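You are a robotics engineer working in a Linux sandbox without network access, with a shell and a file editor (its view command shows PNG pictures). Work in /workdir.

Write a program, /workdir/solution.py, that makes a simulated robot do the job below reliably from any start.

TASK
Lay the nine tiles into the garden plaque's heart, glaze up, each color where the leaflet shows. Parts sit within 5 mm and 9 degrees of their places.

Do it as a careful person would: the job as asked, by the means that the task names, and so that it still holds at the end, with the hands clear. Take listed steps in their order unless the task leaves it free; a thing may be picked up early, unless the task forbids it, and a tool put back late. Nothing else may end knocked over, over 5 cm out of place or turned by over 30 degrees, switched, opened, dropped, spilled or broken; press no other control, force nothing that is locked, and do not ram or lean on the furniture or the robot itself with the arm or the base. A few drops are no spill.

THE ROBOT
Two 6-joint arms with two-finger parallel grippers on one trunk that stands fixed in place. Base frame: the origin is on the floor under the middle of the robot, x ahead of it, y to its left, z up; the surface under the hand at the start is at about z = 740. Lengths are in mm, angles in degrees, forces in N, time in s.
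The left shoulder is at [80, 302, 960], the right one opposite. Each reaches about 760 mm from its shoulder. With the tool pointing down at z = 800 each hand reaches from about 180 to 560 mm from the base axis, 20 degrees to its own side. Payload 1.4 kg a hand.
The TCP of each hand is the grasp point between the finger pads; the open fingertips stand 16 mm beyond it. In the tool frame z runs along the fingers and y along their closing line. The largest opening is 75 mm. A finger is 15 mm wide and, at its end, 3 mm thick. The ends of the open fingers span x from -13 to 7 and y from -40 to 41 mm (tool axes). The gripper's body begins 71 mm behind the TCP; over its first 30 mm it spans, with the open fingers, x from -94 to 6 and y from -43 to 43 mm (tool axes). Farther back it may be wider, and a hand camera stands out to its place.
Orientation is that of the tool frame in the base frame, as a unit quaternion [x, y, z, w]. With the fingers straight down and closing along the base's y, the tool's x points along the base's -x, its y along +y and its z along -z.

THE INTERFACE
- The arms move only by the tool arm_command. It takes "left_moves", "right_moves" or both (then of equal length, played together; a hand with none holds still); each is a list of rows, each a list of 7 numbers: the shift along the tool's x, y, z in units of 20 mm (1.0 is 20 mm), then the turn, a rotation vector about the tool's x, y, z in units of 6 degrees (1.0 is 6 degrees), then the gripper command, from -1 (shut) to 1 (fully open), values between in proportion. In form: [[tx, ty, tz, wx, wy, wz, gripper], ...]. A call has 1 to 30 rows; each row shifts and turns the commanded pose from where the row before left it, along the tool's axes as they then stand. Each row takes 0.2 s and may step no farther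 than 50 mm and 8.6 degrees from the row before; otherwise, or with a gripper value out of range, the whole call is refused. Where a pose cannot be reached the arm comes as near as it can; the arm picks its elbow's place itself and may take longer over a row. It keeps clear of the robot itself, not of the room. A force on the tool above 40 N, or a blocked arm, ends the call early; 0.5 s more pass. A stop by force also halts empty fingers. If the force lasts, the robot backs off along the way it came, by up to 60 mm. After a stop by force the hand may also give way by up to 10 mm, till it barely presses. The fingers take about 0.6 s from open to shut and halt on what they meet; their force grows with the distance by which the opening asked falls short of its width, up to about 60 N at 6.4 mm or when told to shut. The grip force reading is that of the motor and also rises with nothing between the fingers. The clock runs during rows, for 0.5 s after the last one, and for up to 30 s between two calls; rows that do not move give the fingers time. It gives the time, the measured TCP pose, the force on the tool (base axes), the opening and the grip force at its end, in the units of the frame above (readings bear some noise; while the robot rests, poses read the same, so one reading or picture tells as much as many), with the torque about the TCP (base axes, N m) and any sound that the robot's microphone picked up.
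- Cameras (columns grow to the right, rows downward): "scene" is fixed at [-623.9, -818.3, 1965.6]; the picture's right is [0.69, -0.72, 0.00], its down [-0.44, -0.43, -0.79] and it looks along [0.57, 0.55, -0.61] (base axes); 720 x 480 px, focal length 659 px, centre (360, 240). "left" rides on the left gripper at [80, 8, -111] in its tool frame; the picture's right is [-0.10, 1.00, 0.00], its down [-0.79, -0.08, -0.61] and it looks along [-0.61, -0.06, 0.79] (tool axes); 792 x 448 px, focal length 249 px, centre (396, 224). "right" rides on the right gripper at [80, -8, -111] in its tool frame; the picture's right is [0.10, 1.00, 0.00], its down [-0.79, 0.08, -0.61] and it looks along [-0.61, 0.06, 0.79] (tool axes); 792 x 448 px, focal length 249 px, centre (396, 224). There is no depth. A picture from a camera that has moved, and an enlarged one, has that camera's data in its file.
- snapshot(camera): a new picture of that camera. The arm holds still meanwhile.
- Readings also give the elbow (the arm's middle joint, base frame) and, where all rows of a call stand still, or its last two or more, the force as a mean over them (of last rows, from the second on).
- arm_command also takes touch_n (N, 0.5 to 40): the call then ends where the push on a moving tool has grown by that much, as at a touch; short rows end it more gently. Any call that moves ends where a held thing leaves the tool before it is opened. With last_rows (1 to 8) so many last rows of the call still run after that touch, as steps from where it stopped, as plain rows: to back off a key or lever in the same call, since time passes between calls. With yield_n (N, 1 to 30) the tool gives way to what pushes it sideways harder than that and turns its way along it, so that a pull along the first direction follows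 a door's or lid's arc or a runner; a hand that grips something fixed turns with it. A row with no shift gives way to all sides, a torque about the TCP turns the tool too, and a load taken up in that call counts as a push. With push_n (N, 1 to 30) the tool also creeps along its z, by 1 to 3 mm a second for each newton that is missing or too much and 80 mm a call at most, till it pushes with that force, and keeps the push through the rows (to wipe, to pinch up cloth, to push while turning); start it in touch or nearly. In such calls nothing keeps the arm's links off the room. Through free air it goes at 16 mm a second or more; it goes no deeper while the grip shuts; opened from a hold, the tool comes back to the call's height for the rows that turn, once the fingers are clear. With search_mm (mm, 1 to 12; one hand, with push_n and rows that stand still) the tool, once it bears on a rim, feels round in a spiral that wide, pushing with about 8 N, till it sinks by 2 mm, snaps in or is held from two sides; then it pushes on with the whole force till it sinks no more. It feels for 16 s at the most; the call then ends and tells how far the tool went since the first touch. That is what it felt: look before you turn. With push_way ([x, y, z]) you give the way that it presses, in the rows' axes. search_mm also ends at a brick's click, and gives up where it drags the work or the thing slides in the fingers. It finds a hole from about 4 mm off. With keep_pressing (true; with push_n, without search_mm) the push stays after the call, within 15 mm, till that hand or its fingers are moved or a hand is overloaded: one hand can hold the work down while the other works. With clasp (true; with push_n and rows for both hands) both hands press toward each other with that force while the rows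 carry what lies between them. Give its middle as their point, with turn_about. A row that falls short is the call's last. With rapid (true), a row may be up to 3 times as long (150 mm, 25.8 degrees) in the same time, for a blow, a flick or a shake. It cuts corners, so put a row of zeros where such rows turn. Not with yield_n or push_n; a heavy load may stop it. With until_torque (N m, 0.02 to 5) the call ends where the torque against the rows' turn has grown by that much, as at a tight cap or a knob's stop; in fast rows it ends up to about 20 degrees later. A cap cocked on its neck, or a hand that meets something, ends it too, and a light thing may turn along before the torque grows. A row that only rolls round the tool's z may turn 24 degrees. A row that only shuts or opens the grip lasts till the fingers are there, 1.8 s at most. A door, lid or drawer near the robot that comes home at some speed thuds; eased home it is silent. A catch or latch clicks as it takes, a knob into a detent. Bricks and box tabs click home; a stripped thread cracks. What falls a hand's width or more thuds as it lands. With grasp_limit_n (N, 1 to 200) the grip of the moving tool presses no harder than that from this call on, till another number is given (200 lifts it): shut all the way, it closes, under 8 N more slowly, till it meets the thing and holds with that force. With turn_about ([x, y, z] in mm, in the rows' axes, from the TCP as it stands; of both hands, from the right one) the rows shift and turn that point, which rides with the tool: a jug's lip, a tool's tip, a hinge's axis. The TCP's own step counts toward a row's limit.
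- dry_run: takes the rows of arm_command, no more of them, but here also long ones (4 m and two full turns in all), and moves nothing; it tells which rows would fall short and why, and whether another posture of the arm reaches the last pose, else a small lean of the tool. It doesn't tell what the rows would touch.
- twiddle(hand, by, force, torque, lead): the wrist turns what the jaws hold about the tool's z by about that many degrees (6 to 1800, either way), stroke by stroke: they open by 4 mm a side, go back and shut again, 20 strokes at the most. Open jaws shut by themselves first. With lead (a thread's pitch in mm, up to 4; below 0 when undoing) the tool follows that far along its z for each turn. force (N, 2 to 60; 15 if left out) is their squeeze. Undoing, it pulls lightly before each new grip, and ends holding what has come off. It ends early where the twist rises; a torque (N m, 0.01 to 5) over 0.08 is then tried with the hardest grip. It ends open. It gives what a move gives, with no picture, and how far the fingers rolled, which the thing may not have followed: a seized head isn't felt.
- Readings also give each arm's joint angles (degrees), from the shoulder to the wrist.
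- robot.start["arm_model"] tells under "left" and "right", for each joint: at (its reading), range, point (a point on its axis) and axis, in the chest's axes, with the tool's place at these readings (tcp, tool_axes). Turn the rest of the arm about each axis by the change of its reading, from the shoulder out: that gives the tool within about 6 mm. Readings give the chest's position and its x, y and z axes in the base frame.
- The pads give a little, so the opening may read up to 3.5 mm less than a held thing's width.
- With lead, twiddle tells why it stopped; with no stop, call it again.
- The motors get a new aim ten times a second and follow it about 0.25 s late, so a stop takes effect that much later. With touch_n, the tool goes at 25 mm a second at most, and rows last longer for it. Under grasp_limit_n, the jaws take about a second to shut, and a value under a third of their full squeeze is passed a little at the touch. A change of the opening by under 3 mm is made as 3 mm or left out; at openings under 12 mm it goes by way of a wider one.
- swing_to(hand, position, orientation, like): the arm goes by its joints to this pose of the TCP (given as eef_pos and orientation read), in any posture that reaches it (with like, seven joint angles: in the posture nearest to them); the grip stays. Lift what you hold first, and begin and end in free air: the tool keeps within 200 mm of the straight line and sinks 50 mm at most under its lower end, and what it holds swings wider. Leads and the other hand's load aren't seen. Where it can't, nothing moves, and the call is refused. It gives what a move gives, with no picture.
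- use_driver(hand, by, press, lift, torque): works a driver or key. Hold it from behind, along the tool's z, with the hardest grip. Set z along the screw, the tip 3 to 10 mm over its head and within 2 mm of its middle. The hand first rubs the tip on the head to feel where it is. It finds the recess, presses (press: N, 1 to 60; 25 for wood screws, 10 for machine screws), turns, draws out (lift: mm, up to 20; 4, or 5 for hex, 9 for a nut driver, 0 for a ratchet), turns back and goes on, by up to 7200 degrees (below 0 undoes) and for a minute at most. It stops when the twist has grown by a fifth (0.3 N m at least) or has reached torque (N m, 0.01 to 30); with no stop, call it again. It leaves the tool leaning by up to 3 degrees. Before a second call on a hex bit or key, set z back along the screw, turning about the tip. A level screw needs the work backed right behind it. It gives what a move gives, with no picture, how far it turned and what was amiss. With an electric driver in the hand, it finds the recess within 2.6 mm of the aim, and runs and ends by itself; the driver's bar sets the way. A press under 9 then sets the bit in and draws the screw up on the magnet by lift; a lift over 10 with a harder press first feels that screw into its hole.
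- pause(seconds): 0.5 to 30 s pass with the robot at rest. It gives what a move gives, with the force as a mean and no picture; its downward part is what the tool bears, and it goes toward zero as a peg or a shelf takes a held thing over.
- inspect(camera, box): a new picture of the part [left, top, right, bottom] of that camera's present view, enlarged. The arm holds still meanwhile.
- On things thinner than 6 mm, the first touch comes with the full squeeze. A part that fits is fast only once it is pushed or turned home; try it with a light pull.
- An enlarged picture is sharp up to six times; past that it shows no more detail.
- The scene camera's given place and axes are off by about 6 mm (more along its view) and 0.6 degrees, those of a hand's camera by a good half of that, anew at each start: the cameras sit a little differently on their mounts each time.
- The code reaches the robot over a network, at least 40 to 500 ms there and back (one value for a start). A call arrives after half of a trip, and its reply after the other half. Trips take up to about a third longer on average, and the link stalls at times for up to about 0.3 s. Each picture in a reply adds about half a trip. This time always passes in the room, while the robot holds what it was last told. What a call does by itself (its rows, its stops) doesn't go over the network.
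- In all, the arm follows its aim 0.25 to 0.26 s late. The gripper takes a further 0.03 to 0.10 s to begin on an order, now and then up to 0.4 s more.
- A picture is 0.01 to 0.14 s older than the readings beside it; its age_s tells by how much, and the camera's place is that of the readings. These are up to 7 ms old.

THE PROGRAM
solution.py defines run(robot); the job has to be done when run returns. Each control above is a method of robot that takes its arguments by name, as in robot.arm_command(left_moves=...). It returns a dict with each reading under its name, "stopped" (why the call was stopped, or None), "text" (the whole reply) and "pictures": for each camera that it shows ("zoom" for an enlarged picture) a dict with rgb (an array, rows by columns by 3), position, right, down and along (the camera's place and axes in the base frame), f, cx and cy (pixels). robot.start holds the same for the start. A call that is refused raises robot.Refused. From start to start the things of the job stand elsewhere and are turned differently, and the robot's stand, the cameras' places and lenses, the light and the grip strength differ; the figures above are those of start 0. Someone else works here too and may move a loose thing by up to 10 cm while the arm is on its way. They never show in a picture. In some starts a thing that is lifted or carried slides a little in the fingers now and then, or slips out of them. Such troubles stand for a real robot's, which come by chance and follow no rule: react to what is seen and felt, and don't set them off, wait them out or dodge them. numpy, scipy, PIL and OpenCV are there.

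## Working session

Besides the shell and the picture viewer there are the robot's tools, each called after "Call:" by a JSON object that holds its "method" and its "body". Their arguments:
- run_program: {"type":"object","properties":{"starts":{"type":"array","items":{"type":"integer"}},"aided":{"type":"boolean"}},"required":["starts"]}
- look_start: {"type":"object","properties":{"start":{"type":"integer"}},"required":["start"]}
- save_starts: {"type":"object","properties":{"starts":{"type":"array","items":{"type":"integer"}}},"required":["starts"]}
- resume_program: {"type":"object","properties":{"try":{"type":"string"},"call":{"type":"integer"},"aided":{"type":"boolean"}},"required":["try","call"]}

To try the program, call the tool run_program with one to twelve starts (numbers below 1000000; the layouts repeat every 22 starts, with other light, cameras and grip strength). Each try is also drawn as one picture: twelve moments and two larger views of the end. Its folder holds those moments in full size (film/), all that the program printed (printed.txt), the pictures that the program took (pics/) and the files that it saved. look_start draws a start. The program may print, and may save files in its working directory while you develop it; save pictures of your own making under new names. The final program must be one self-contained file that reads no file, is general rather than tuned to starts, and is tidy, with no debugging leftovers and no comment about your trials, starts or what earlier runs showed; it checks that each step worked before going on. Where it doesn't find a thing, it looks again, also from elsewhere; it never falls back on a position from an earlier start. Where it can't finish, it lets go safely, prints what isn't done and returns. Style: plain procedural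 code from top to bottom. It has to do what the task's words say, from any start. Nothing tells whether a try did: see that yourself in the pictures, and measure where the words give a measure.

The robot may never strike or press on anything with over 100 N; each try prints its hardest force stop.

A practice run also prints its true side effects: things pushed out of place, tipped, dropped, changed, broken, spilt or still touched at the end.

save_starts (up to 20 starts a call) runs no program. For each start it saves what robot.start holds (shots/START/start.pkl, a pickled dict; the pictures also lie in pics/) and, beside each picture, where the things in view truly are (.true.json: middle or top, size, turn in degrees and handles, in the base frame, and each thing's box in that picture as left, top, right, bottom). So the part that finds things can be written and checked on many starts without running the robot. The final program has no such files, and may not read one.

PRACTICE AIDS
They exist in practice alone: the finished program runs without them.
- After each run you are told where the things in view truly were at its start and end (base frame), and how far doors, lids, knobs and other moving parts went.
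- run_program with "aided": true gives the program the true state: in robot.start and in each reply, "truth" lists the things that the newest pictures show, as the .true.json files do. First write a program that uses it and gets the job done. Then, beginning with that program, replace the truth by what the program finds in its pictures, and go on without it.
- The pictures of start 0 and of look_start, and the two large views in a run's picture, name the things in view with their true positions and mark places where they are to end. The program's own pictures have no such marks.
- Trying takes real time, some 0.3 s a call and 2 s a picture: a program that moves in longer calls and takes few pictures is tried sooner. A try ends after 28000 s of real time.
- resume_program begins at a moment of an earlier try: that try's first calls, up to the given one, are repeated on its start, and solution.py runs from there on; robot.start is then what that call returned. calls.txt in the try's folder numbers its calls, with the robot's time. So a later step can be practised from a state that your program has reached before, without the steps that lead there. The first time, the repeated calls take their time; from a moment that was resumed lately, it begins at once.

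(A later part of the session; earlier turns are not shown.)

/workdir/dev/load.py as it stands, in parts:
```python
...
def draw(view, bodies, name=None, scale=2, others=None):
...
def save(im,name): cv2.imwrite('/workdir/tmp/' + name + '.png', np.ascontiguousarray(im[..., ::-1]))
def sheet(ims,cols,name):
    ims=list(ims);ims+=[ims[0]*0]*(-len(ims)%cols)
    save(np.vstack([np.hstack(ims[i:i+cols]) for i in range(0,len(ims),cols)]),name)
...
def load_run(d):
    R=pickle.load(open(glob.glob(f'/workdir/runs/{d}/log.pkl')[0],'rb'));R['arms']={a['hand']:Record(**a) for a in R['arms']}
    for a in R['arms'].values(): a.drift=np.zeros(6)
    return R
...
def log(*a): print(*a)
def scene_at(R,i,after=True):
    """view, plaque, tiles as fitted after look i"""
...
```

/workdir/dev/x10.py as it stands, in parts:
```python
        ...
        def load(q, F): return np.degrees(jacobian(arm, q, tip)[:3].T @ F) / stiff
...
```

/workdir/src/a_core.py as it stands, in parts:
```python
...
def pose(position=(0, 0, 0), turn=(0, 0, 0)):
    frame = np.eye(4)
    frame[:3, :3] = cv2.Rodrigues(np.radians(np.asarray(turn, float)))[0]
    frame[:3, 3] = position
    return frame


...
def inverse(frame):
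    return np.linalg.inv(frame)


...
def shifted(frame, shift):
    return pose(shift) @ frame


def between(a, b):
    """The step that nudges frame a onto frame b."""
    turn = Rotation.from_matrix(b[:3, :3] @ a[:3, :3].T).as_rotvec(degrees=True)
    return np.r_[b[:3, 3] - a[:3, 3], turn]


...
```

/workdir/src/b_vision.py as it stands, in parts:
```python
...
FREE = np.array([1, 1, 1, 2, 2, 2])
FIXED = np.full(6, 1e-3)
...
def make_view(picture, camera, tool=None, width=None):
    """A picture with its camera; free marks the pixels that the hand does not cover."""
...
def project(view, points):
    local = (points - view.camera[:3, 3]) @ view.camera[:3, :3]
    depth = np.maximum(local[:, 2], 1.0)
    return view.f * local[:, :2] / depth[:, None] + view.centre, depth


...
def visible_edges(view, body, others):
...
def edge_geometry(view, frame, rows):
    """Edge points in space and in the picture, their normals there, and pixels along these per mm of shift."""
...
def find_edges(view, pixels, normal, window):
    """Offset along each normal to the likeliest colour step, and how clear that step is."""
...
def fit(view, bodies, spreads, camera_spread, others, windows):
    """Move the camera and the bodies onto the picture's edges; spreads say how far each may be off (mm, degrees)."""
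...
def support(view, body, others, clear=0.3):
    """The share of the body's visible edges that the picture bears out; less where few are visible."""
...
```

```bash
cd /workdir/dev; python3 - <<'E'
exec(open('load.py').read())
for r in sorted(glob.glob('/workdir/runs/02*_start*/log.pkl')):
    R=pickle.load(open(r,'rb'))
    print(r.split('/')[3], len(R['looks']), R['looks'][-1]['truth'] is not None)
E
grep -n "yellow" ../runs/029_start0/log.txt | head -60; cat x13.py x15.py
```

```text
020_start0 47 False
020_start17 65 False
020_start3 42 False
021_start0 1484 False
021_start1 255 False
021_start10 620 False
021_start12 365 False
021_start19 527 False
021_start3 390 False
023_start1 34 False
023_start19 36 False
024_start0 89 False
024_start3 93 False
025_start0 292 False
025_start10 181 False
025_start12 218 False
025_start19 239 False
025_start3 263 False
025_start5 193 False
028_start0 82 False
028_start13 60 False
028_start17 61 False
028_start3 54 False
029_start0 329 False
029_start13 205 False
029_start17 221 False
029_start3 251 False
029_start5 155 False
029_start9 196 False
32: 171.7 spotted yellow 0.79 (array([623.91, 329.45]), -26)
45: 205.1   locate yellow 0.86 [  2.54   1.87   0.     0.    -0.   -26.02] cam [ 0.23  0.04 -0.17] place 
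47: 205.1   locate yellow 0.13 [-31.91  29.31   0.    -0.     0.    -4.68] cam [-0.02 -0.1  -0.23] place 
49: 205.1   locate yellow 0.13 [-28.55  25.76  -0.    -0.     0.   130.45] cam [ 0.01 -0.06  0.33] place 
51: 205.1   locate yellow 0.88 [ 0.39  0.59 -0.   -0.    0.   -0.31] cam [ 0.06 -0.06  0.08] place 
458: 998.1 MARK yellow call 508 cpu 151
459: 998.1 PLAN yellow ('left', np.float64(0.0), 32, '', 'direct') None
461:1017.8   locate yellow 1.0 [ 3.25 -0.73 -0.    0.   -0.    0.35] cam [-0.08  0.1   0.82] place 
463:1020.7   locate yellow 1.0 [-0.47 -0.1   0.   -0.    0.    0.15] cam [0.08 0.02 0.12] place 
466:1025.2   locate yellow 0.99 [ 0.86 -0.47 -0.    0.   -0.   -0.08] cam [-0.13  0.1   0.54] place 
470:1036.3   held yellow 1.0 [ 1.18 -1.62 -1.21 -1.02 -1.15 -1.63] lvl [1.67 0.04] depth 5.6
478:1047.8   held yellow 1.0 [-0.02  0.16  0.01  0.08 -0.09  0.01] lvl [ 1.27 -0.49] depth 5.6
484:1055.6   held yellow 0.86 [ 1.7  -0.8  -0.82 -0.54  0.05  1.23] lvl [ 0.24 -1.39] depth 4.8
491:1060.7   held yellow 1.0 [-1.38  0.33  0.49  0.13  0.12 -1.54] lvl [-0.2 -0.7] depth 5.3
501:1066.8   locate yellow 1.0 [-2.75  3.09  0.   -0.    0.    1.91] cam [ 0. -0. -0.] place [-1.99  6.43  0.    0.32]
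502:1066.8 MARK yellow call 546 cpu 162
504:1066.8 PLAN yellow None ('push', 'left', np.float64(7.3), array([-6.5 , -6.47]), 'z 758.0', 'lean 27')
509:1072.2   locate yellow 0.97 [-0.04 -0.13 -0.    0.   -0.    0.04] cam [ 0. -0. -0.] place [-2.03  6.3   0.    0.37]
514:1076.4   locate yellow 0.99 [ 0.   -0.19  0.   -0.   -0.   -0.06] cam [ 0. -0. -0.] place [-1.86  6.01  0.    0.49]
520:1082.4   locate yellow 1.0 [ 0.29 -0.18 -0.    0.    0.   -1.12] cam [-0.  0.  0.] place [-1.63  6.14 -0.   -0.29]
528:1099.6   locate yellow 0.97 [-0.44 -0.05  0.    0.   -0.    0.42] cam [ 0. -0. -0.] place [-2.06  6.09  0.    0.13]
529:1099.6 MARK yellow call 568 cpu 170
531:1099.6 PLAN yellow None ('push', 'left', np.float64(7.4), array([-6.34, -6.26]), 'z 758.0', 'lean 27')
536:1104.9   locate yellow 0.96 [-0.11  0.04  0.    0.   -0.    0.27] cam [ 0. -0. -0.] place [-2.17  6.13  0.    0.4 ]
541:1109.0   locate yellow 1.0 [ 0.14 -0.14  0.   -0.    0.   -0.34] cam [ 0. -0. -0.] place [-1.89  5.96  0.    0.2 ]
547:1116.1   locate yellow 1.0 [ 0.09 -0.05 -0.    0.    0.   -1.24] cam [-0.  0.  0.] place [-1.91  6.12 -0.   -0.33]
555:1134.8   locate yellow 0.96 [-0.15  0.26  0.    0.   -0.    0.48] cam [ 0. -0. -0.] place [-2.11  6.25  0.    0.3 ]
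556:1134.8 MARK yellow call 592 cpu 177
558:1134.8 PLAN yellow None ('push', 'left', np.float64(7.2), array([-6.33, -6.3 ]), 'z 758.0', 'lean 27')
563:1140.4   locate yellow 0.96 [-0.   -0.1   0.   -0.   -0.   -0.03] cam [ 0. -0. -0.] place [-2.24  6.18  0.    0.32]
568:1144.7   locate yellow 1.0 [ 0.19 -0.3  -0.   -0.    0.   -0.32] cam [ 0. -0. -0.] place [-1.75  5.75  0.    0.13]
574:1150.8   locate yellow 1.0 [ 0.1  -0.16 -0.    0.   -0.    0.54] cam [ 0. -0.  0.] place [-1.89  6.05 -0.    1.53]
582:1169.2   locate yellow 0.95 [-0.38  0.15  0.   -0.    0.   -1.21] cam [ 0. -0. -0.] place [-2.27  6.21  0.    0.32]
583:1169.2 MARK yellow call 615 cpu 185
585:1169.2 PLAN yellow None ('push', 'left', np.float64(7.3), array([-6.27, -6.24]), 'z 758.0', 'lean 27')
590:1175.2   locate yellow 0.95 [-0.08 -0.08  0.   -0.   -0.    0.22] cam [ 0. -0. -0.] place [-2.35  6.12  0.    0.54]
595:1179.5   locate yellow 1.0 [ 0.18 -0.15 -0.   -0.    0.   -0.33] cam [ 0. -0. -0.] place [-1.94  5.94  0.    0.45]
601:1187.0   locate yellow 1.0 [ 0.23 -0.27 -0.    0.    0.    0.79] cam [ 0. -0.  0.] place [-2.03  5.94 -0.    1.95]
607:1203.9     moved yellow [-0.11 -0.07 -1.23] place [-2.14  5.86  0.73]
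610:1203.9   locate yellow 0.92 [-0.2   0.36  0.   -0.    0.   -0.13] cam [ 0. -0. -0.] place [-2.35  6.22  0.    0.6 ]
611:1203.9 MARK yellow call 638 cpu 192
613:1203.9 PLAN yellow None ('push', 'left', np.float64(7.4), array([-6.17, -6.2 ]), 'z 758.0', 'lean 27')
618:1210.3   locate yellow 0.95 [ 0.14 -0.04  0.   -0.   -0.    0.13] cam [ 0. -0. -0.] place [-2.21  6.18  0.    0.73]
623:1214.8   locate yellow 0.97 [ 0.18 -0.15  0.   -0.    0.   -0.27] cam [ 0. -0. -0.] place [-1.89  5.9   0.    0.47]
629:1222.4   locate yellow 0.96 [-0.18  0.09 -0.    0.    0.    0.65] cam [ 0. -0.  0.] place [-2.27  6.18 -0.    1.74]
637:1242.1   locate yellow 0.92 [-0.15  0.02  0.   -0.    0.   -1.1 ] cam [ 0. -0. -0.] place [-2.43  6.2   0.    0.63]
638:1242.1 MARK yellow call 663 cpu 201
640:1242.1 PLAN yellow None None
655:1289.7 MARK yellow call 684 cpu 206
657:1289.7 PLAN yellow None None
671:1330.4 MARK yellow call 703 cpu 210
673:1330.4 PLAN yellow None None
678:1338.7 MARK yellow call 707 cpu 212
680:1338.7 PLAN yellow None None
718:1396.3     moved yellow [-0.64 -1.65 -0.1 ] place [-3.15  4.12  0.32]
722:1396.3 MARK yellow call 741 cpu 226
724:1396.3 PLAN yellow None None
764:1405.1   locate yellow 1.0 [ 0.3   0.16 -0.   -0.   -0.    0.24] cam [-0. -0.  0.] place [-3.13  4.34 -0.    0.32]
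775:1434.5     moved yellow [0.66 0.24 1.09] place [-2.72  4.44  1.26]
799:1464.4 MARK yellow call 784 cpu 256

def trial(cell, tile, squeeze, depth, lean, off):
    global SQUEEZE
    SQUEEZE = squeeze
    grips = [g for g in true_grips(tile) if abs(g.cost - off) < 0.2]
    for g in grips: g.depth = depth
    ways = [w for c, w in ways_to_hold(cell, grips, tile.pose, obstacles(cell, tile)) if w.lean == lean]
    if not ways:
        log('no way', tile.name); return False
    way, here = ways[0], tile.pose
    arm = way.arm
    log('TRIAL', tile.name, squeeze, depth, lean, off, arm.hand, way.grip.heading)
    take(cell, tile, way)
    see_held(cell, arm, 6)
    tool = tool_of(arm)
    for d in ((-50, 60, 10), (0, 0, 0)):
        travel(cell, arm, shifted(tool, d))
    take_readings(arm, cell.robot.pause(seconds=5))
    see_held(cell, arm, 6)
    log('RESULT force', DEV.reply[arm.hand + '_grasp_force'], arm.width)
    set_down(cell, arm, here)
    return True
def lay_mosaic(cell):
    for names, off, lean in ((('pink', 'red', 'orange'), 3.5, 42), (('pink', 'red', 'orange'), 3.5, 8)):
        for tile in [t for t in cell.tiles if t.name in names]:
            done = False
            for squeeze, depth in ((25, 7), (45, 7), (200, 7), (25, 9.5), (45, 9.5), (14, 7)):
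                if tile.lost: attempt(cell, find_again, tile)
                if tile.lost or not attempt(cell, trial, tile, squeeze, depth, lean, off): break
                done = True
            if done: break
def lay_mosaic(cell):
    global PULL_LEANS, PULL_ROLLS
    dist = lambda t: min(np.hypot(*(t.pose[:3, 3] - shoulder(h))[:2]) for h in SIDE) if t.pose is not None else 999
    for tile in sorted(cell.tiles, key=lambda t: -dist(t))[:4]:
        attempt(cell, find_again, tile)
    variants = [(range(30, 64, 3), range(-90, 91, 30)), (range(30, 64, 3), range(-90, 91, 30)), ((57, 54), (90, -90)), ((60, 57), (60, -60)), ((51, 48, 45), (0,)), ((48, 45), (90, -90))]
    for PULL_LEANS, PULL_ROLLS in variants:
        for tile in sorted(cell.tiles, key=lambda t: -dist(t))[:3]:
            if tile.lost: attempt(cell, find_again, tile)
            pull = plan_pull(cell, tile)
            if pull is None:
                log('NOPULL', tile.name, round(dist(tile))); continue
            log('PULL', tile.name, 'd %d' % dist(tile), 'c %.1f lean %d roll %d asl %d lev %.2f gain %d' % (pull.cost, pull.lean, pull.roll, pull.aslant, pull.lever, pull.gain), pull.stroke)
            p0, d0 = tile.pose, dist(tile)
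            attempt(cell, draw_nearer, tile, pull)
            if tile.lost: attempt(cell, find_again, tile)
            log('RESULT', between(p0, tile.pose)[[0, 1, 5]], 'gain %d' % (d0 - dist(tile)))
            break
```

```bash
cd /workdir; sed -n 458,502p runs/029_start0/log.txt | cut -c1-200; sed -n 530,548p runs/029_start0/calls.txt | cut -c1-220; cat shots/0/pics/000_scene.true.json | head -60
```

```text
 998.1 MARK yellow call 508 cpu 151
 998.1 PLAN yellow ('left', np.float64(0.0), 32, '', 'direct') None
1017.8 look 158 left f=732 call 513
1017.8   locate yellow 1.0 [ 3.25 -0.73 -0.    0.   -0.    0.35] cam [-0.08  0.1   0.82] place 
1020.7 look 159 left f=738 call 515
1020.7   locate yellow 1.0 [-0.47 -0.1   0.   -0.    0.    0.15] cam [0.08 0.02 0.12] place 
1025.2   down [ 2.92  1.13  1.69  0.13 -1.44  0.08] lead [ 0.18  1.   -0.37 -0.39 -0.04 -0.02]
1025.2 look 160 left f=904 call 518
1025.2   locate yellow 0.99 [ 0.86 -0.47 -0.    0.   -0.   -0.08] cam [-0.13  0.1   0.54] place 
1027.5   at rest [ 0.48  0.36  0.02  0.31 -0.72 -0.1 ] lead [ 0.16 -0.07 -0.36 -0.31 -0.05 -0.15]
1029.5   closed 34.4 35.7 42.4 [ 0.3   0.44 -0.24  0.3  -0.68 -0.09]
1036.3 look 161 left f=851 call 523
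1036.3   held yellow 1.0 [ 1.18 -1.62 -1.21 -1.02 -1.15 -1.63] lvl [1.67 0.04] depth 5.6
1036.3 look 162 left f=248 call 524
1036.3   plaque 0.96 [ 0.46  1.97 -1.    0.31  0.32  0.04] drift [0. 0. 0.]
1036.3     moved green [ 1.07 -0.15  0.3 ] place [-1.47  1.42  0.83]
1036.3     moved purple [1.49 1.51 0.09] place [3.45 1.38 1.3 ]
1036.3   entry [ 6.21 -0.05] seat [1.87 2.81] wall 2.0 tiles -0.0
1046.3   down [ 0.65 -0.52  0.13  1.26  0.1   0.01] lead [ 0.07  0.69 -0.26 -0.62  0.11 -0.19]
1047.8 look 163 left f=943 call 531
1047.8   held yellow 1.0 [-0.02  0.16  0.01  0.08 -0.09  0.01] lvl [ 1.27 -0.49] depth 5.6
1047.8 look 164 left f=248 call 532
1047.8   plaque 1.0 [-0.39 -0.41 -0.26  0.02 -0.01 -0.01] drift [ 0.46  1.97 -1.  ]
1047.8   miss [-4.4   3.64 -0.95  1.23  0.55  0.03] lead [ 0.01 -0.07 -0.23 -0.54 -0.   -0.16] height 10.0
1047.8    gap -3.9
1055.6 look 165 left f=937 call 537
1055.6   held yellow 0.86 [ 1.7  -0.8  -0.82 -0.54  0.05  1.23] lvl [ 0.24 -1.39] depth 4.8
1055.6 look 166 left f=248 call 538
1055.6   plaque 1.0 [-0.55 -0.68 -0.04  0.01  0.04 -0.09] drift [ 0.07  1.56 -1.25]
1055.6     moved purple [-3.28 -0.42  1.38] place [0.34 1.58 2.66]
1055.6   miss [-0.52  1.41  1.67  1.14 -0.85 -1.31] lead [-0.05 -0.18 -0.15 -0.15 -0.   -0.2 ] height 10.0
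1055.6    gap 0.9
1060.7 look 167 left f=947 call 541
1060.7   held yellow 1.0 [-1.38  0.33  0.49  0.13  0.12 -1.54] lvl [-0.2 -0.7] depth 5.3
1060.7 look 168 left f=248 call 542
1060.7   plaque 1.0 [ 0.12  0.08  0.12 -0.05 -0.01  0.04] drift [-0.48  0.88 -1.3 ]
1060.7   miss [ 1.11 -0.52 -1.33  0.39 -0.64  1.58] lead [ 0.03 -0.14 -0.2  -0.19  0.   -0.03] height 10.0
1060.7    gap 2.9
1066.8 look 169 left f=248 call 545
1066.8   plaque 0.96 [ 0.73 -0.34 -0.26 -0.02  0.03  0.09] drift [-0.36  0.97 -1.18]
1066.8     moved purple [-0.2   0.4  -2.41] place [0.13 1.97 0.24]
1066.8 look 170 left f=714 call 546
1066.8   propped? flat 1.00 tilted 1.00 raised 0.3 [-0.17  0.1   0.16 -0.3   0.2  -0.05]
1066.8   locate yellow 1.0 [-2.75  3.09  0.   -0.    0.    1.91] cam [ 0. -0. -0.] place [-1.99  6.43  0.    0.32]
1066.8 MARK yellow call 546 cpu 162
530 1047.8 s arm_command
531 1047.9 s inspect
532 1048.6 s inspect
533 1051.2 s arm_command
534 1052.6 s arm_command
535 1054.1 s arm_command
536 1055.6 s arm_command
537 1055.8 s inspect
538 1056.4 s inspect
539 1059.2 s arm_command
540 1060.7 s arm_command
541 1060.9 s inspect
542 1061.5 s inspect
543 1064.1 s arm_command
544 1066.8 s arm_command
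545 1066.9 s inspect
546 1068.0 s inspect
547 1071.3 s arm_command
548 1072.2 s swing_to
{"time_s": 0.0, "things": [{"name": "teal mosaic tile", "centre": [350.0, 309.0, 747.0], "size": [52.0, 105.0, 15.0], "yaw": -9.0, "tilt": 0, "foot_top_z": [740.0, 755.0], "box": [304, 239, 329, 267]}, {"name": "orange mosaic tile", "centre": [445.0, 375.0, 747.0], "size": [52.0, 52.0, 15.0], "yaw": -142.0, "tilt": 0, "foot_top_z": [740.0, 755.0], "box": [320, 222, 340, 236]}, {"name": "green mosaic tile", "centre": [685.0, 405.0, 747.0], "size": [51.0, 51.0, 15.0], "yaw": 87.0, "tilt": 0, "foot_top_z": [740.0, 755.0], "box": [367, 187, 388, 196]}, {"name": "yellow mosaic tile", "centre": [604.0, 328.0, 747.0], "size": [50.0, 36.0, 15.0], "yaw": -25.0, "tilt": 0, "foot_top_z": [740.0, 755.0], "box": [368, 208, 384, 218]}, {"name": "pink mosaic tile", "centre": [412.0, 541.0, 747.0], "size": [52.0, 52.0, 15.0], "yaw": -139.0, "tilt": 0, "foot_top_z": [740.0, 755.0], "box": [280, 204, 296, 217]}, {"name": "blue mosaic tile", "centre": [339.0, -201.0, 747.0], "size": [103.0, 52.0, 15.0], "yaw": -73.0, "tilt": 0, "foot_top_z": [740.0, 755.0], "box": [449, 339, 481, 356]}, {"name": "red mosaic tile", "centre": [482.0, -195.0, 747.0], "size": [52.0, 52.0, 15.0], "yaw": -89.0, "tilt": 0, "foot_top_z": [740.0, 755.0], "box": [476, 312, 504, 329]}, {"name": "purple mosaic tile", "centre": [502.0, -126.0, 747.0], "size": [36.0, 50.0, 15.0], "yaw": 70.0, "tilt": 0, "foot_top_z": [740.0, 755.0], "box": [469, 294, 485, 309]}, {"name": "white mosaic tile", "centre": [602.0, -191.0, 747.0], "size": [52.0, 52.0, 15.0], "yaw": -65.0, "tilt": 0, "foot_top_z": [740.0, 755.0], "box": [504, 285, 522, 302]}, {"name": "green candle jar", "centre": [465.0, -515.0, 771.0], "size": [56.0, 56.0, 62.0], "yaw":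 -90.0, "tilt": 0, "foot_top_z": [740.0, 802.0], "box": [585, 366, 616, 402]}, {"name": "purple candle jar", "centre": [515.0, -430.0, 771.0], "size": [56.0, 56.0, 62.0], "yaw": -90.0, "tilt": 0, "foot_top_z": [740.0, 802.0], "box": [565, 336, 594, 370]}, {"name": "blue candle jar", "centre": [560.0, -515.0, 771.0], "size": [56.0, 56.0, 62.0], "yaw": -90.0, "tilt": 0, "foot_top_z": [740.0, 802.0], "box": [606, 345, 636, 379]}, {"name": "garden plaque", "centre": [515.0, 100.0, 749.0], "size": [238.0, 238.0, 18.0], "yaw": -90.0, "tilt": 0, "foot_top_z": [740.0, 758.0], "box": [371, 232, 433, 290]}, {"name": "wick bar", "centre": [575.0, -600.0, 748.0], "size": [76.0, 16.0, 16.0], "yaw": 2.0, "tilt": 0, "foot_top_z": [740.0, 756.0], "box": [644, 372, 666, 398]}, {"name": "wick bar", "centre": [580.0, -648.0, 748.0], "size": [76.0, 16.0, 16.0], "yaw": -1.0, "tilt": 0, "foot_top_z": [740.0, 756.0], "box": [664, 382, 687, 409]}]}
```

```bash
cd /workdir; cat > solution.py <<'E'
import numpy as np, cv2
def run(robot):
    def tr(tag):
        r = robot.inspect(camera='left', box=[250,140,550,310])
        cv2.imwrite('v_%s.png' % tag, r['pictures']['zoom']['rgb'][::-1, ::-1, ::-1])
        r = robot.snapshot(camera='scene')
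        print(tag, [(t['name'].split()[0], t['centre'], t['yaw'], t['tilt'], t['foot_top_z']) for t in r['truth'] if t['name'].split()[0] in ('yellow',)])
    tr('a')
    g = 2 * (34.4 + 14) / 75 - 1
    r = robot.arm_command(left_moves=[[0,0,0,0,0,0,g]] * 3)
    print(r['left_eef_pos'], r['left_gripper_width'], robot.start.get('left_eef_pos'))
    tr('b')
E
```

```text
(no output)
```

Call:
{"method": "resume_program", "body": {"try": "029_start0", "call": 542, "aided": true}}

```text
start 0: the program ran to its end; ended at 1064 s after 5 calls; force stops 0; side effects: none; picture: runs/030_start0/film.png
truly, at the start (base frame, mm): teal mosaic tile middle [350.0, 309.0, 747.0], turned -9.0 degrees; orange mosaic tile middle [445.0, 375.0, 747.0], turned -142.0 degrees; green mosaic tile middle [685.0, 405.0, 747.0], turned 87.0 degrees; yellow mosaic tile middle [604.0, 328.0, 747.0], turned -25.0 degrees; pink mosaic tile middle [412.0, 541.0, 747.0], turned -139.0 degrees; blue mosaic tile middle [339.0, -201.0, 747.0], turned -73.0 degrees; red mosaic tile middle [482.0, -195.0, 747.0], turned -89.0 degrees; purple mosaic tile middle [502.0, -126.0, 747.0], turned 70.0 degrees; white mosaic tile middle [602.0, -191.0, 747.0], turned -65.0 degrees; green candle jar middle [465.0, -515.0, 771.0], turned -90.0 degrees; purple candle jar middle [515.0, -430.0, 771.0], turned -90.0 degrees; blue candle jar middle [560.0, -515.0, 771.0], turned -90.0 degrees; garden plaque middle [515.0, 100.0, 749.0], turned -90.0 degrees; wick bar middle [575.0, -600.0, 748.0], turned 2.0 degrees; wick bar middle [580.0, -648.0, 748.0], turned -1.0 degrees
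truly, at the end (base frame, mm): teal mosaic tile middle [479.0, 120.0, 760.0], turned -44.0 degrees; orange mosaic tile middle [445.0, 375.0, 747.0], turned -142.0 degrees; green mosaic tile middle [495.0, 63.0, 760.0], turned -44.0 degrees; yellow mosaic tile middle [539.0, 35.0, 760.0], turned -45.0 degrees; pink mosaic tile middle [571.0, 139.0, 760.0], turned -45.0 degrees; blue mosaic tile middle [479.0, 82.0, 760.0], turned -45.0 degrees; red mosaic tile middle [534.0, 176.0, 760.0], turned -45.0 degrees; purple mosaic tile middle [529.0, 31.0, 760.0], turned -45.0 degrees; white mosaic tile middle [535.0, 101.0, 760.0], turned -44.0 degrees; garden plaque middle [515.0, 100.0, 749.0], turned -90.0 degrees; leaflet middle [776.0, 95.0, 873.0], turned -92.0 degrees; green candle jar middle [465.0, -515.0, 771.0], turned -90.0 degrees; purple candle jar middle [515.0, -430.0, 771.0], turned -90.0 degrees; blue candle jar middle [560.0, -515.0, 771.0], turned -90.0 degrees; wick bar middle [575.0, -600.0, 748.0], turned 2.0 degrees; wick bar middle [580.0, -648.0, 748.0], turned -1.0 degrees
a [('yellow', [540.0, 35.0, 774.0], -45.0, 2, [765.0, 782.0])]
[547.2, 33.1, 785.7] 48.4 [546.9, 32.7, 785.6]
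b [('yellow', [539.0, 35.0, 760.0], -45.0, 0, [752.0, 767.0])]
```

```bash
cd /workdir/dev; python3 - <<'E'
exec(open('load.py').read())
R=load_run('029_start0')
v,B=scene_at(R,167)
y=[b for b in B if b.name=='yellow']
im=draw(v,y,scale=2)
m=cv2.resize(v.free,None,fx=2,fy=2)
im[m==0]=(im[m==0]*0.7).astype(np.uint8)
save(im[::-1,::-1],'a')
print(y[0].pose, v.camera)
E
```

```text
[[  0.68   0.73   0.01 563.53]
 [ -0.73   0.68   0.01  29.63]
 [ -0.    -0.01   1.   770.71]
 [  0.     0.     0.     1.  ]] [[  0.76   0.23   0.6  478.32]
 [  0.64  -0.31  -0.7  124.39]
 [  0.03   0.92  -0.38 847.78]
 [  0.     0.     0.     1.  ]]
```

View /workdir/tmp/a.png

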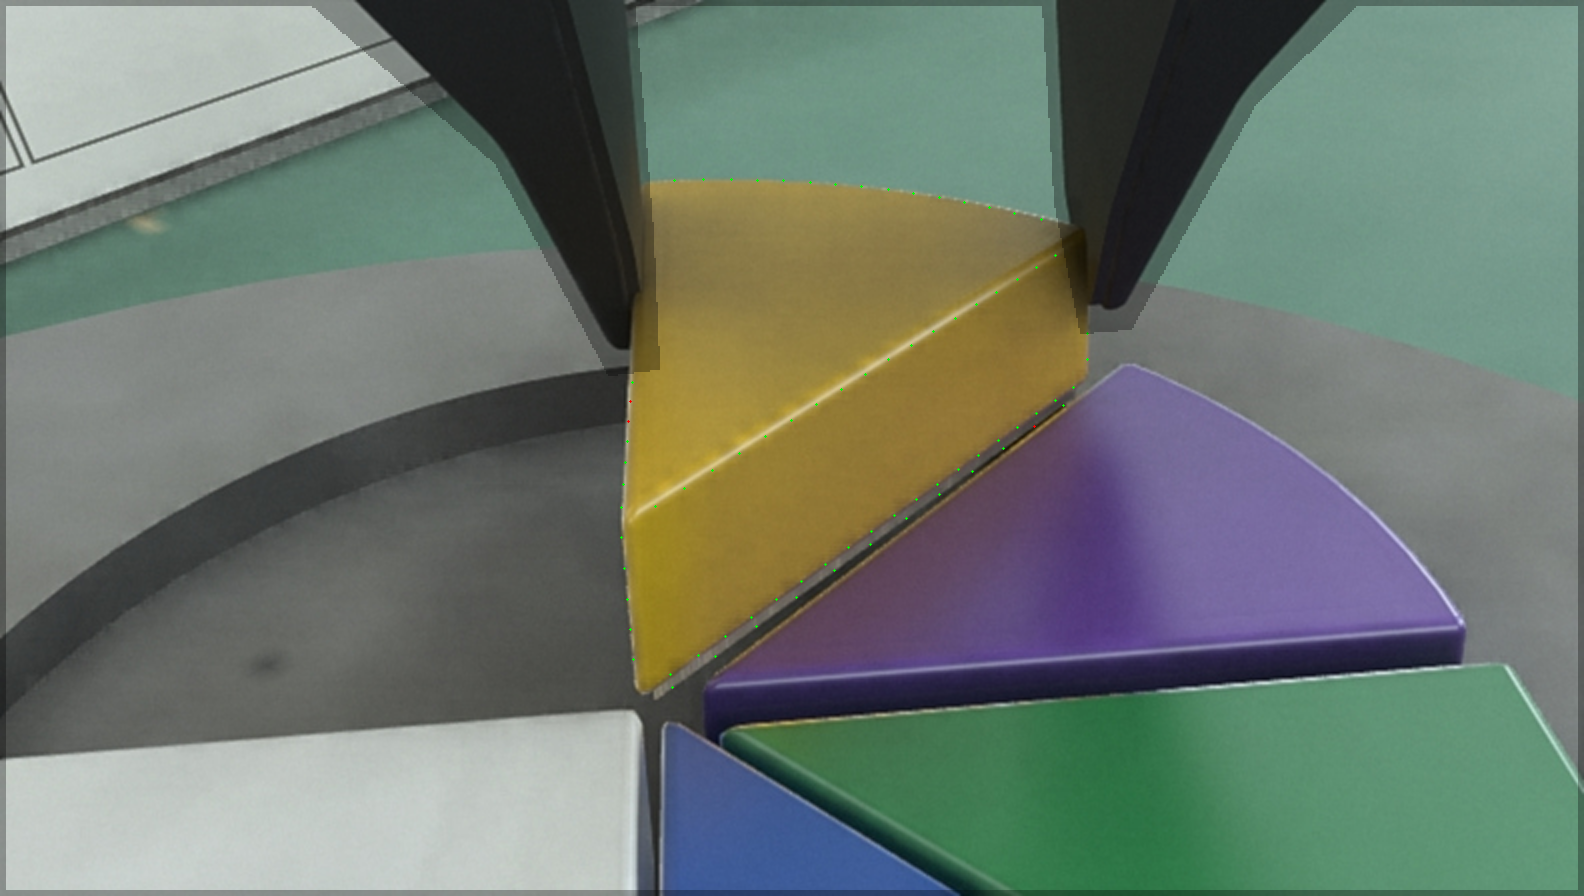

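```bash
cd /workdir/dev; cat > t20.py <<'E'
exec(open('load.py').read())
R=load_run('029_start0')
v,B=scene_at(R,167)
y=[b for b in B if b.name=='yellow'][0]
p0=y.pose
ims=[]
for dz in (0,3):
    ray=(v.camera-p0)[:3,3]
    y.pose=shifted(p0,ray*dz/ray[2])
    fit(v,[y],[np.array([3,3,1e-3,6,6,6])],FIXED,[],(8,6,4,3,2,2))
    print(dz,between(p0,y.pose),support(v,y,[]))
    rows=visible_edges(v,y,[])
    _,px,n,sl=edge_geometry(v,y.pose,rows)
    o,w=find_edges(v,px,n,5)
    c=project(v,y.pose[None,:3,3])[0][0]
    s=np.sign(((px-c)*n).sum(1))
    key=np.round(rows[:,6:12],1)
    for k in np.unique(key,axis=0):
        m=(key==k).all(1); print(k,m.sum(),(o*s)[m].round(1))
    ims.append(draw(v,[y],scale=3)[::-1,::-1][200:1100,800:1750])
sheet(ims,2,'a')
E
python3 t20.py
```

```text
0 [-0.01 -0.    0.    0.    0.01 -0.01] 1.0
[-0.7 -0.7  0.  -0.  -0.  -1. ] 19 [ 0.6  0.3  0.6 -0.7 -0.3 -0.3 -0.3 -0.2 -0.3 -0.6 -0.4 -0.4 -0.3 -0.5 -0.4 -0.3 -0.3 -0.1 -0.4]
[-0.7 -0.7  0.   0.   0.   1. ] 18 [-0.4 -0.3 -0.3 -0.2 -0.2 -0.   0.1  0.1  0.1  0.1  0.2  0.2  0.3  0.3  0.4  0.7  0.5  0.8]
[-0.7 -0.7  0.   0.   1.   0. ] 5 [ 0.8  0.2  0.1 -0.2 -0.5]
[-0.6 -0.6 -0.5 -0.6 -0.6 -0.5] 12 [0.2 0.2 0.3 0.2 0.3 0.3 0.2 0.2 0.1 0.  1.5 1. ]
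[0. 1. 0. 0. 0. 1.] 7 [ 0.3  1.9  1.4  1.   0.3 -0.  -0.3]
[ 0.8 -0.7  0.  -0.7 -0.7  0. ] 2 [ 0. -0.]
[ 0.8 -0.7  0.   0.   0.   1. ] 1 [0.9]
[ 0.8 -0.6  0.   0.   0.   1. ] 3 [0.4 0.3 0.1]
[ 0.9 -0.4  0.   0.   0.   1. ] 3 [ 0.  -0.  -0.1]
[ 0.9 -0.3  0.   0.   0.   1. ] 3 [-0.  0. -0.]
[ 1.  -0.2  0.   0.   0.   1. ] 3 [-0.4  0.2 -0.1]
[ 1.  -0.1  0.   0.   0.   1. ] 2 [-0.2  0.2]
3 [-3.68  4.12  3.    1.64  1.2   1.48] 0.961038961038961
[-0.7 -0.7  0.  -0.  -0.  -1. ] 19 [ 0.1  0.1  0.1  0.1  0.1  0.1  0.1  0.1  0.1  0.1  0.2  0.1 -0.  -0.   0.1  1.6  1.1  0.9  2.6]
[-0.7 -0.7  0.   0.   0.   1. ] 17 [ 0.  -0.1 -0.1 -0.1 -0.1 -0.1 -0.1 -0.1 -0.1 -0.  -0.1 -0.1 -0.1 -0.1 -0.1  0.   0.2]
[-0.7 -0.7  0.   0.   1.   0. ] 5 [ 0.5  0.5  0.3 -0.1 -0. ]
[-0.6 -0.6 -0.5 -0.6 -0.6 -0.5] 12 [ 4.6  0.4  0.1 -0.3 -0.9 -1.3 -0.3  0.2 -0.3 -0.9 -1.  -1.8]
[0. 1. 0. 0. 0. 1.] 7 [ 0.1  0.   0.  -0.1 -0.2 -0.2 -0.2]
[ 0.8 -0.7  0.  -0.7 -0.7  0. ] 2 [-4.2 -4.2]
[ 0.8 -0.7  0.   0.   0.   1. ] 1 [-1.]
[ 0.8 -0.6  0.   0.   0.   1. ] 3 [-0.9 -0.4 -0.5]
[ 0.9 -0.4  0.   0.   0.   1. ] 3 [-0.2  0.1  0.2]
[ 0.9 -0.3  0.   0.   0.   1. ] 3 [0.7 0.8 1.2]
[ 1.  -0.2  0.   0.   0.   1. ] 3 [1.1 1.6 1.4]
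[ 1.  -0.1  0.   0.   0.   1. ] 2 [1.5 1.7]
```

View /workdir/tmp/a.png

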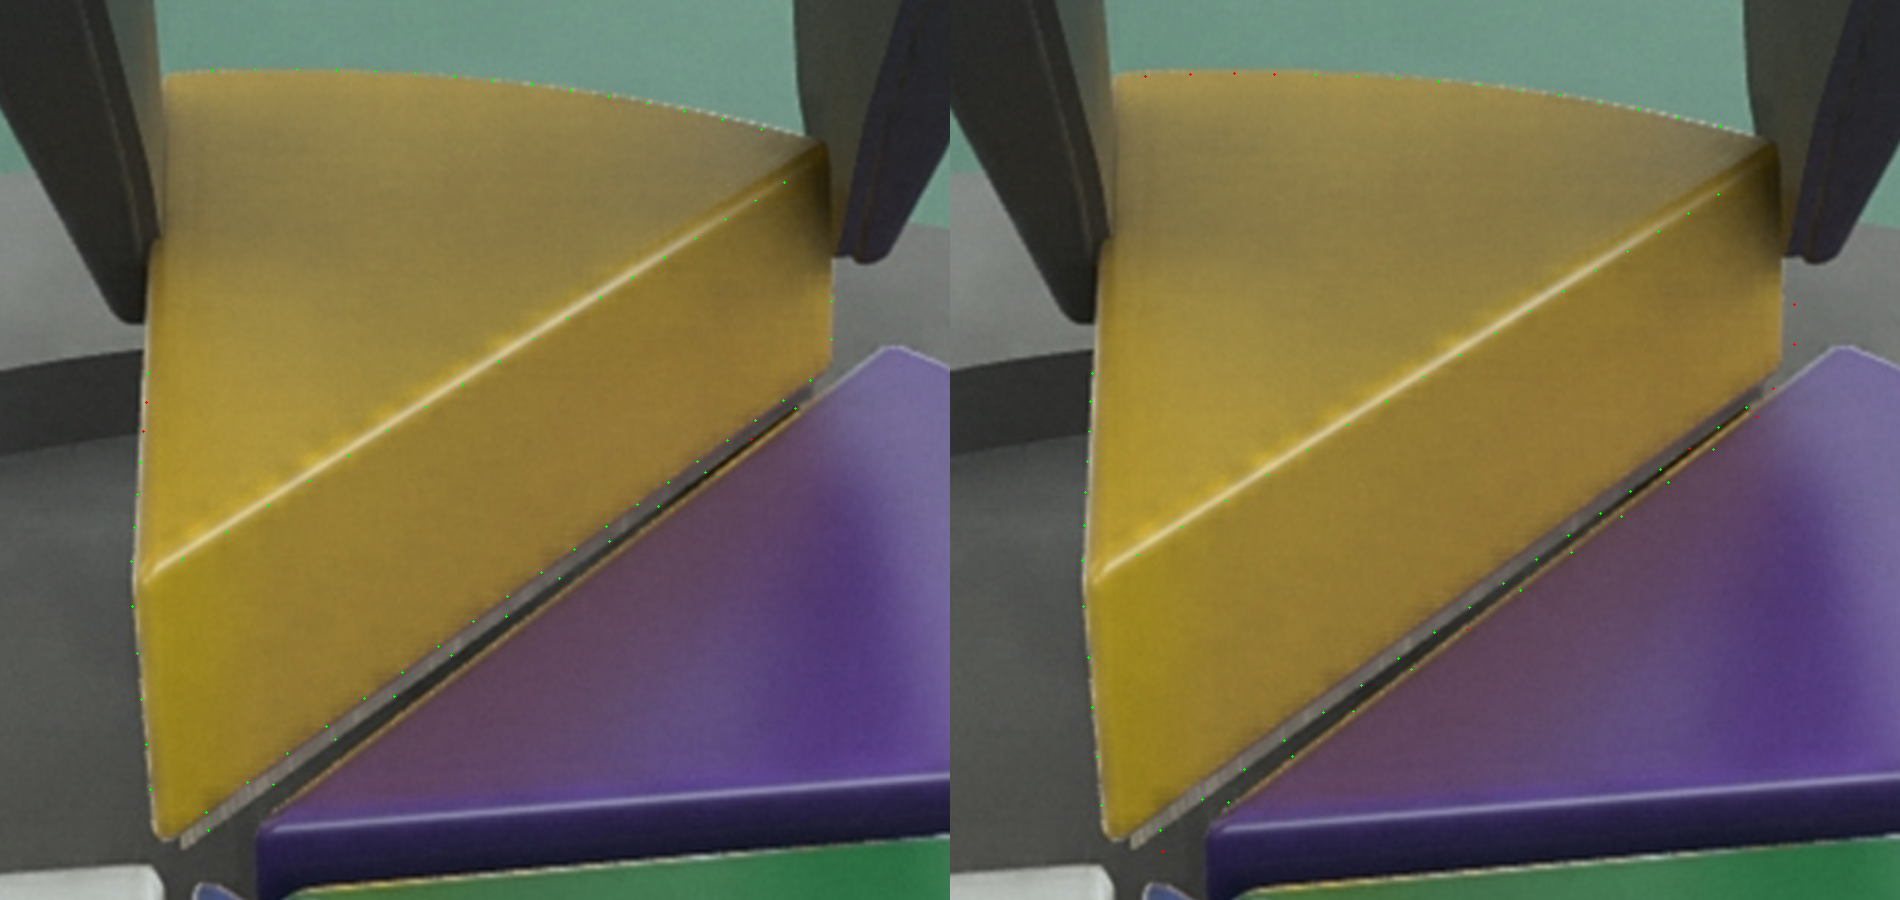

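```bash
cd /workdir/dev; cat > t21.py <<'E'
exec(open('load.py').read())
import re
# free fits of tiles lying flat in the plaque: depth bias along the ray
res={}
for run in ('029_start0','029_start5','029_start9','029_start13','029_start17','029_start3'):
    R=load_run(run);L=open('/workdir/runs/%s/log.txt'%run).read().split('\n')
    for k,l in enumerate(L):
        if ' locate ' in l and 'place [' in l:
            i=int([x for x in L[:k] if ' look ' in x][-1].split()[2]);name=l.split()[2]
            if float(l.split()[3])<0.95: continue
            v,B=scene_at(R,i);t=[b for b in B if b.name==name][0];p=t.pose
            if abs(p[2,3]-759.5)>0.1: continue
            fit(v,[t],[3*FREE],FIXED,B,(4,3,2,2))
            ray=(v.camera-p)[:3,3];d=np.linalg.norm(ray)
            b=between(p,t.pose)
            res.setdefault(name,[]).append((b[:3]@ray/d,d,np.degrees(np.arcsin(ray[2]/d)),np.hypot(*b[3:5]),v.f))
for k,v in res.items():
    v=np.array(v);print(k,len(v),'toward camera %%: mean %.2f sd %.2f'%((100*v[:,0]/v[:,1]).mean(),(100*v[:,0]/v[:,1]).std()))
    print('   ',(100*v[:,0]/v[:,1]).round(1)[:18],'\n   ',v[:18,2].round(0))
E
python3 t21.py
```

```text
green 13 toward camera %: mean 0.17 sd 0.22
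    [-0.4  0.2  0.2  0.3  0.2  0.2  0.3  0.3 -0.   0.5 -0.   0.3  0.2] 
    [56. 49. 49. 49. 49. 58. 49. 64. 62. 64. 61. 42. 54.]
blue 13 toward camera %: mean -0.03 sd 0.21
    [ 0.2  0.1  0.   0.1  0.1 -0.3  0.1  0.2 -0.1 -0.4 -0.5 -0.1  0.2] 
    [49. 55. 55. 55. 55. 55. 70. 69. 63. 59. 59. 61. 55.]
teal 16 toward camera %: mean -0.08 sd 0.38
    [ 0.3  0.2  0.2  0.2  0.2  0.   0.  -0.4 -0.2 -0.4 -0.6 -0.6 -0.5  0.7 -0.6  0.1] 
    [64. 60. 59. 59. 59. 59. 66. 57. 64. 55. 51. 51. 44. 32. 21. 48.]
white 16 toward camera %: mean -0.06 sd 0.14
    [-0.   0.   0.   0.   0.  -0.2  0.2 -0.2  0.  -0.3  0.  -0.3  0.   0.  -0.3  0. ] 
    [57. 49. 49. 49. 49. 47. 50. 44. 52. 57. 51. 55. 48. 48. 38. 45.]
red 22 toward camera %: mean -0.00 sd 0.24
    [ 0.2 -0.1 -0.1 -0.5 -0.2 -0.  -0.1  0.  -0.1  0.  -0.2 -0.2  0.3 -0.2  0.3 -0.  -0.   0.7] 
    [59. 61. 52. 46. 59. 61. 53. 46. 59. 61. 53. 59. 61. 54. 57. 46. 45. 51.]
pink 16 toward camera %: mean 0.06 sd 0.20
    [-0.5  0.   0.  -0.   0.   0.3  0.1  0.4  0.1  0.2 -0.  -0.3  0.1  0.   0.2  0.1] 
    [48. 46. 46. 46. 46. 52. 47. 50. 45. 47. 44. 40. 41. 41. 40. 38.]
purple 14 toward camera %: mean -0.07 sd 0.33
    [-0.4  0.   0.  -0.   0.   0.5 -0.2 -0.4 -0.2  0.4 -0.5 -0.5  0.5 -0.1] 
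    [46. 45. 44. 44. 45. 48. 44. 44. 57. 53. 54. 54. 71. 50.]
yellow 34 toward camera %: mean 0.22 sd 0.37
    [ 0.1  0.4  0.6 -0.5  0.3  0.3  0.6 -0.6  0.2  0.3  0.7 -0.3  0.4  0.3  0.6 -0.4  0.4  0.5] 
    [51. 52. 42. 31. 50. 52. 42. 31. 50. 51. 40. 30. 48. 51. 40. 30. 51. 40.]
orange 18 toward camera %: mean -0.04 sd 0.26
    [ 0.4  0.   0.  -0.1 -0.4 -0.4  0.3  0.1 -0.3  0.2 -0.4  0.4  0.  -0.2 -0.2  0.   0.1 -0.3] 
    [47. 42. 42. 42. 42. 44. 43. 70. 49. 70. 48. 48. 51. 41. 30. 48. 45. 42.]
```

```bash
cd /workdir/dev; cat > t22.py <<'E'
exec(open('load.py').read())
R=load_run('029_start0')
for i in (161,163,165,167,168):
    v,B=scene_at(R,i)
    print('look',i)
    for n in ('yellow','purple','green'):
        t=[b for b in B if b.name==n][0];p=t.pose
        fit(v,[t],[3*FREE],FIXED,B,(8,6,4,3,2,2))
        print('  ',n,between(p,t.pose),round(support(v,t,B),2),len(visible_edges(v,t,B)),t.pose[:3,3], between(B[0].pose@t.place,t.pose))
print(B[0].pose)
E
python3 t22.py; ls ../runs/030_start0 ../runs/030_start0/pics | head -30
```

```text
look 161
   yellow [ 0.14 -0.2  -0.14 -0.11  0.04 -0.12] 1.0 77 [564.14  27.38 805.31] [ 1.25  1.02 45.81 -1.29 -1.15 -1.83]
   purple [ 0.   -0.4   0.24 -1.05 -0.97 -3.25] 0.55 29 [537.81  26.05 759.74] [ 1.96 -0.53  0.24 -1.06 -0.96 -2.04]
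   green [0. 0. 0. 0. 0. 0.] 0.0 0 [508.81  48.07 759.5 ] [-2.54  1.57 -0.    0.    0.    0.54]
look 163
   yellow [ 0.01 -0.03 -0.01 -0.02  0.02 -0.03] 1.0 78 [569.55  25.91 770.69] [ 6.66 -0.45 11.19 -1.27 -0.53 -0.06]
   purple [ 0.36  0.17  0.11 -0.75  0.33 -0.74] 0.98 57 [539.65  28.13 759.61] [ 3.8   1.55  0.11 -0.75  0.33  0.56]
   green [ 0.45  0.18 -0.08 -0.21 -0.3   0.03] 0.72 24 [510.33  48.1  759.42] [-1.02  1.6  -0.08 -0.21 -0.3   0.86]
look 165
   yellow [-0.67  0.3   0.3  -0.09  0.24 -0.49] 0.98 46 [565.18  28.74 768.17] [ 2.29  2.38  8.67 -1.24  1.05  0.91]
   purple [-0.96 -0.86 -0.58 -0.03  0.02 -0.34] 0.89 56 [538.51  27.72 758.92] [ 2.66  1.14 -0.58 -0.03  0.02  0.94]
   green [-0.37  0.64  0.57 -0.07 -0.17 -0.  ] 0.9 32 [509.3   48.57 760.07] [-2.04  2.07  0.57 -0.07 -0.17  0.87]
look 167
   yellow [-0.29  0.35  0.26  0.31 -0.09  0.14] 1.0 65 [563.24  29.98 770.97] [ 0.35  3.62 11.47 -0.03  0.56 -1.48]
   purple [-0.25  0.46  0.3  -0.52 -0.56 -1.34] 0.95 56 [535.94  28.62 759.8 ] [ 0.09  2.04  0.3  -0.54 -0.55  1.31]
   green [ 0.12 -0.08 -0.2   0.13  0.2  -0.27] 0.93 31 [509.81  47.91 759.3 ] [-1.54  1.42 -0.2   0.13  0.2   0.55]
look 168
   yellow [-0.51  0.64  0.37  0.5  -1.22  0.25] 0.92 65 [563.14  30.34 771.2 ] [ 0.25  3.98 11.7   0.13 -0.58 -1.33]
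   purple [-0.61  0.96  0.88 -0.86 -1.35 -1.42] 0.84 56 [535.58  29.11 760.38] [-0.27  2.53  0.88 -0.89 -1.32  1.23]
   green [-0.11  0.55  0.7  -0.27  0.06  0.  ] 0.98 66 [509.54  48.57 760.2 ] [-1.8   2.07  0.7  -0.27  0.06  0.75]
[[  0.7    0.71   0.   529.89]
 [ -0.71   0.7    0.    97.46]
 [  0.    -0.     1.   740.  ]
 [  0.     0.     0.     1.  ]]
../runs/030_start0:
calls.txt
film
film.png
pics
printed.txt
solution.py
v_a.png
v_b.png

../runs/030_start0/pics:
596_zoom.json
596_zoom.png
597_zoom.json
597_zoom.png
598_scene.json
598_scene.png
600_zoom.json
600_zoom.png
601_scene.json
601_scene.png
```

```bash
cd /workdir/dev; cat ../runs/030_start0/pics/596_zoom.json ../runs/030_start0/pics/597_zoom.json; cat > t23.py <<'E'
exec(open('load.py').read())
R=load_run('029_start0')
v,B=scene_at(R,168)
ims=[]
for n in ('596','597','600'):
    J=json.load(open(f'/workdir/runs/030_start0/pics/{n}_zoom.json'))
    J=J.get('camera',J)
    rgb=cv2.imread(f'/workdir/runs/030_start0/pics/{n}_zoom.png')[...,::-1]
    tool=v.camera@inverse(R['looks'][168]['mount'])
    w=make_view(dict(rgb=rgb,f=J['f'],cx=J['cx'],cy=J['cy']),v.camera,tool,34.4)
    for nm in ('yellow','purple'):
        t=[b for b in B if b.name==nm][0];p=t.pose
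        if n=='600' and nm=='yellow': t.pose=shifted(p,(-2,3,-11))
        fit(w,[t],[3*FREE],FIXED,B,(10,8,6,4,3,2,2))
        print(n,nm,round(support(w,t,B),2),between(B[0].pose@t.place,t.pose))
    ims.append(cv2.resize(draw(w,B,scale=1),(792,448))[::-1,::-1])
sheet(ims,2,'a')
E
python3 t23.py
```

```text
{"position": [464.3, 122.2, 848.9], "right": [0.7376, 0.6751, -0.0005], "down": [0.292, -0.3184, 0.9018], "along": [0.6088, -0.6654, -0.432], "f": 248.9, "cx": 396.0, "cy": 224.0, "age_s": 0.043}{"position": [464.3, 122.2, 848.9], "right": [0.7376, 0.6751, -0.0005], "down": [0.292, -0.3183, 0.9018], "along": [0.6088, -0.6654, -0.432], "f": 656.0, "cx": 385.5, "cy": 221.4, "age_s": 0.046}596 yellow 0.94 [ 0.2   3.96 11.73 -0.04 -0.55 -1.48]
596 purple 0.86 [-0.42  2.73  1.05 -0.88 -1.13  1.16]
597 yellow 1.0 [ 0.49  3.62 11.52 -0.22  0.47 -1.6 ]
597 purple 0.98 [-0.79  3.34  1.2  -0.59  0.24 -0.35]
600 yellow 1.0 [-2.09  6.38  0.05  0.21  0.43  0.02]
600 purple 1.0 [-0.72  2.63  0.51 -0.7   0.43 -0.68]
```

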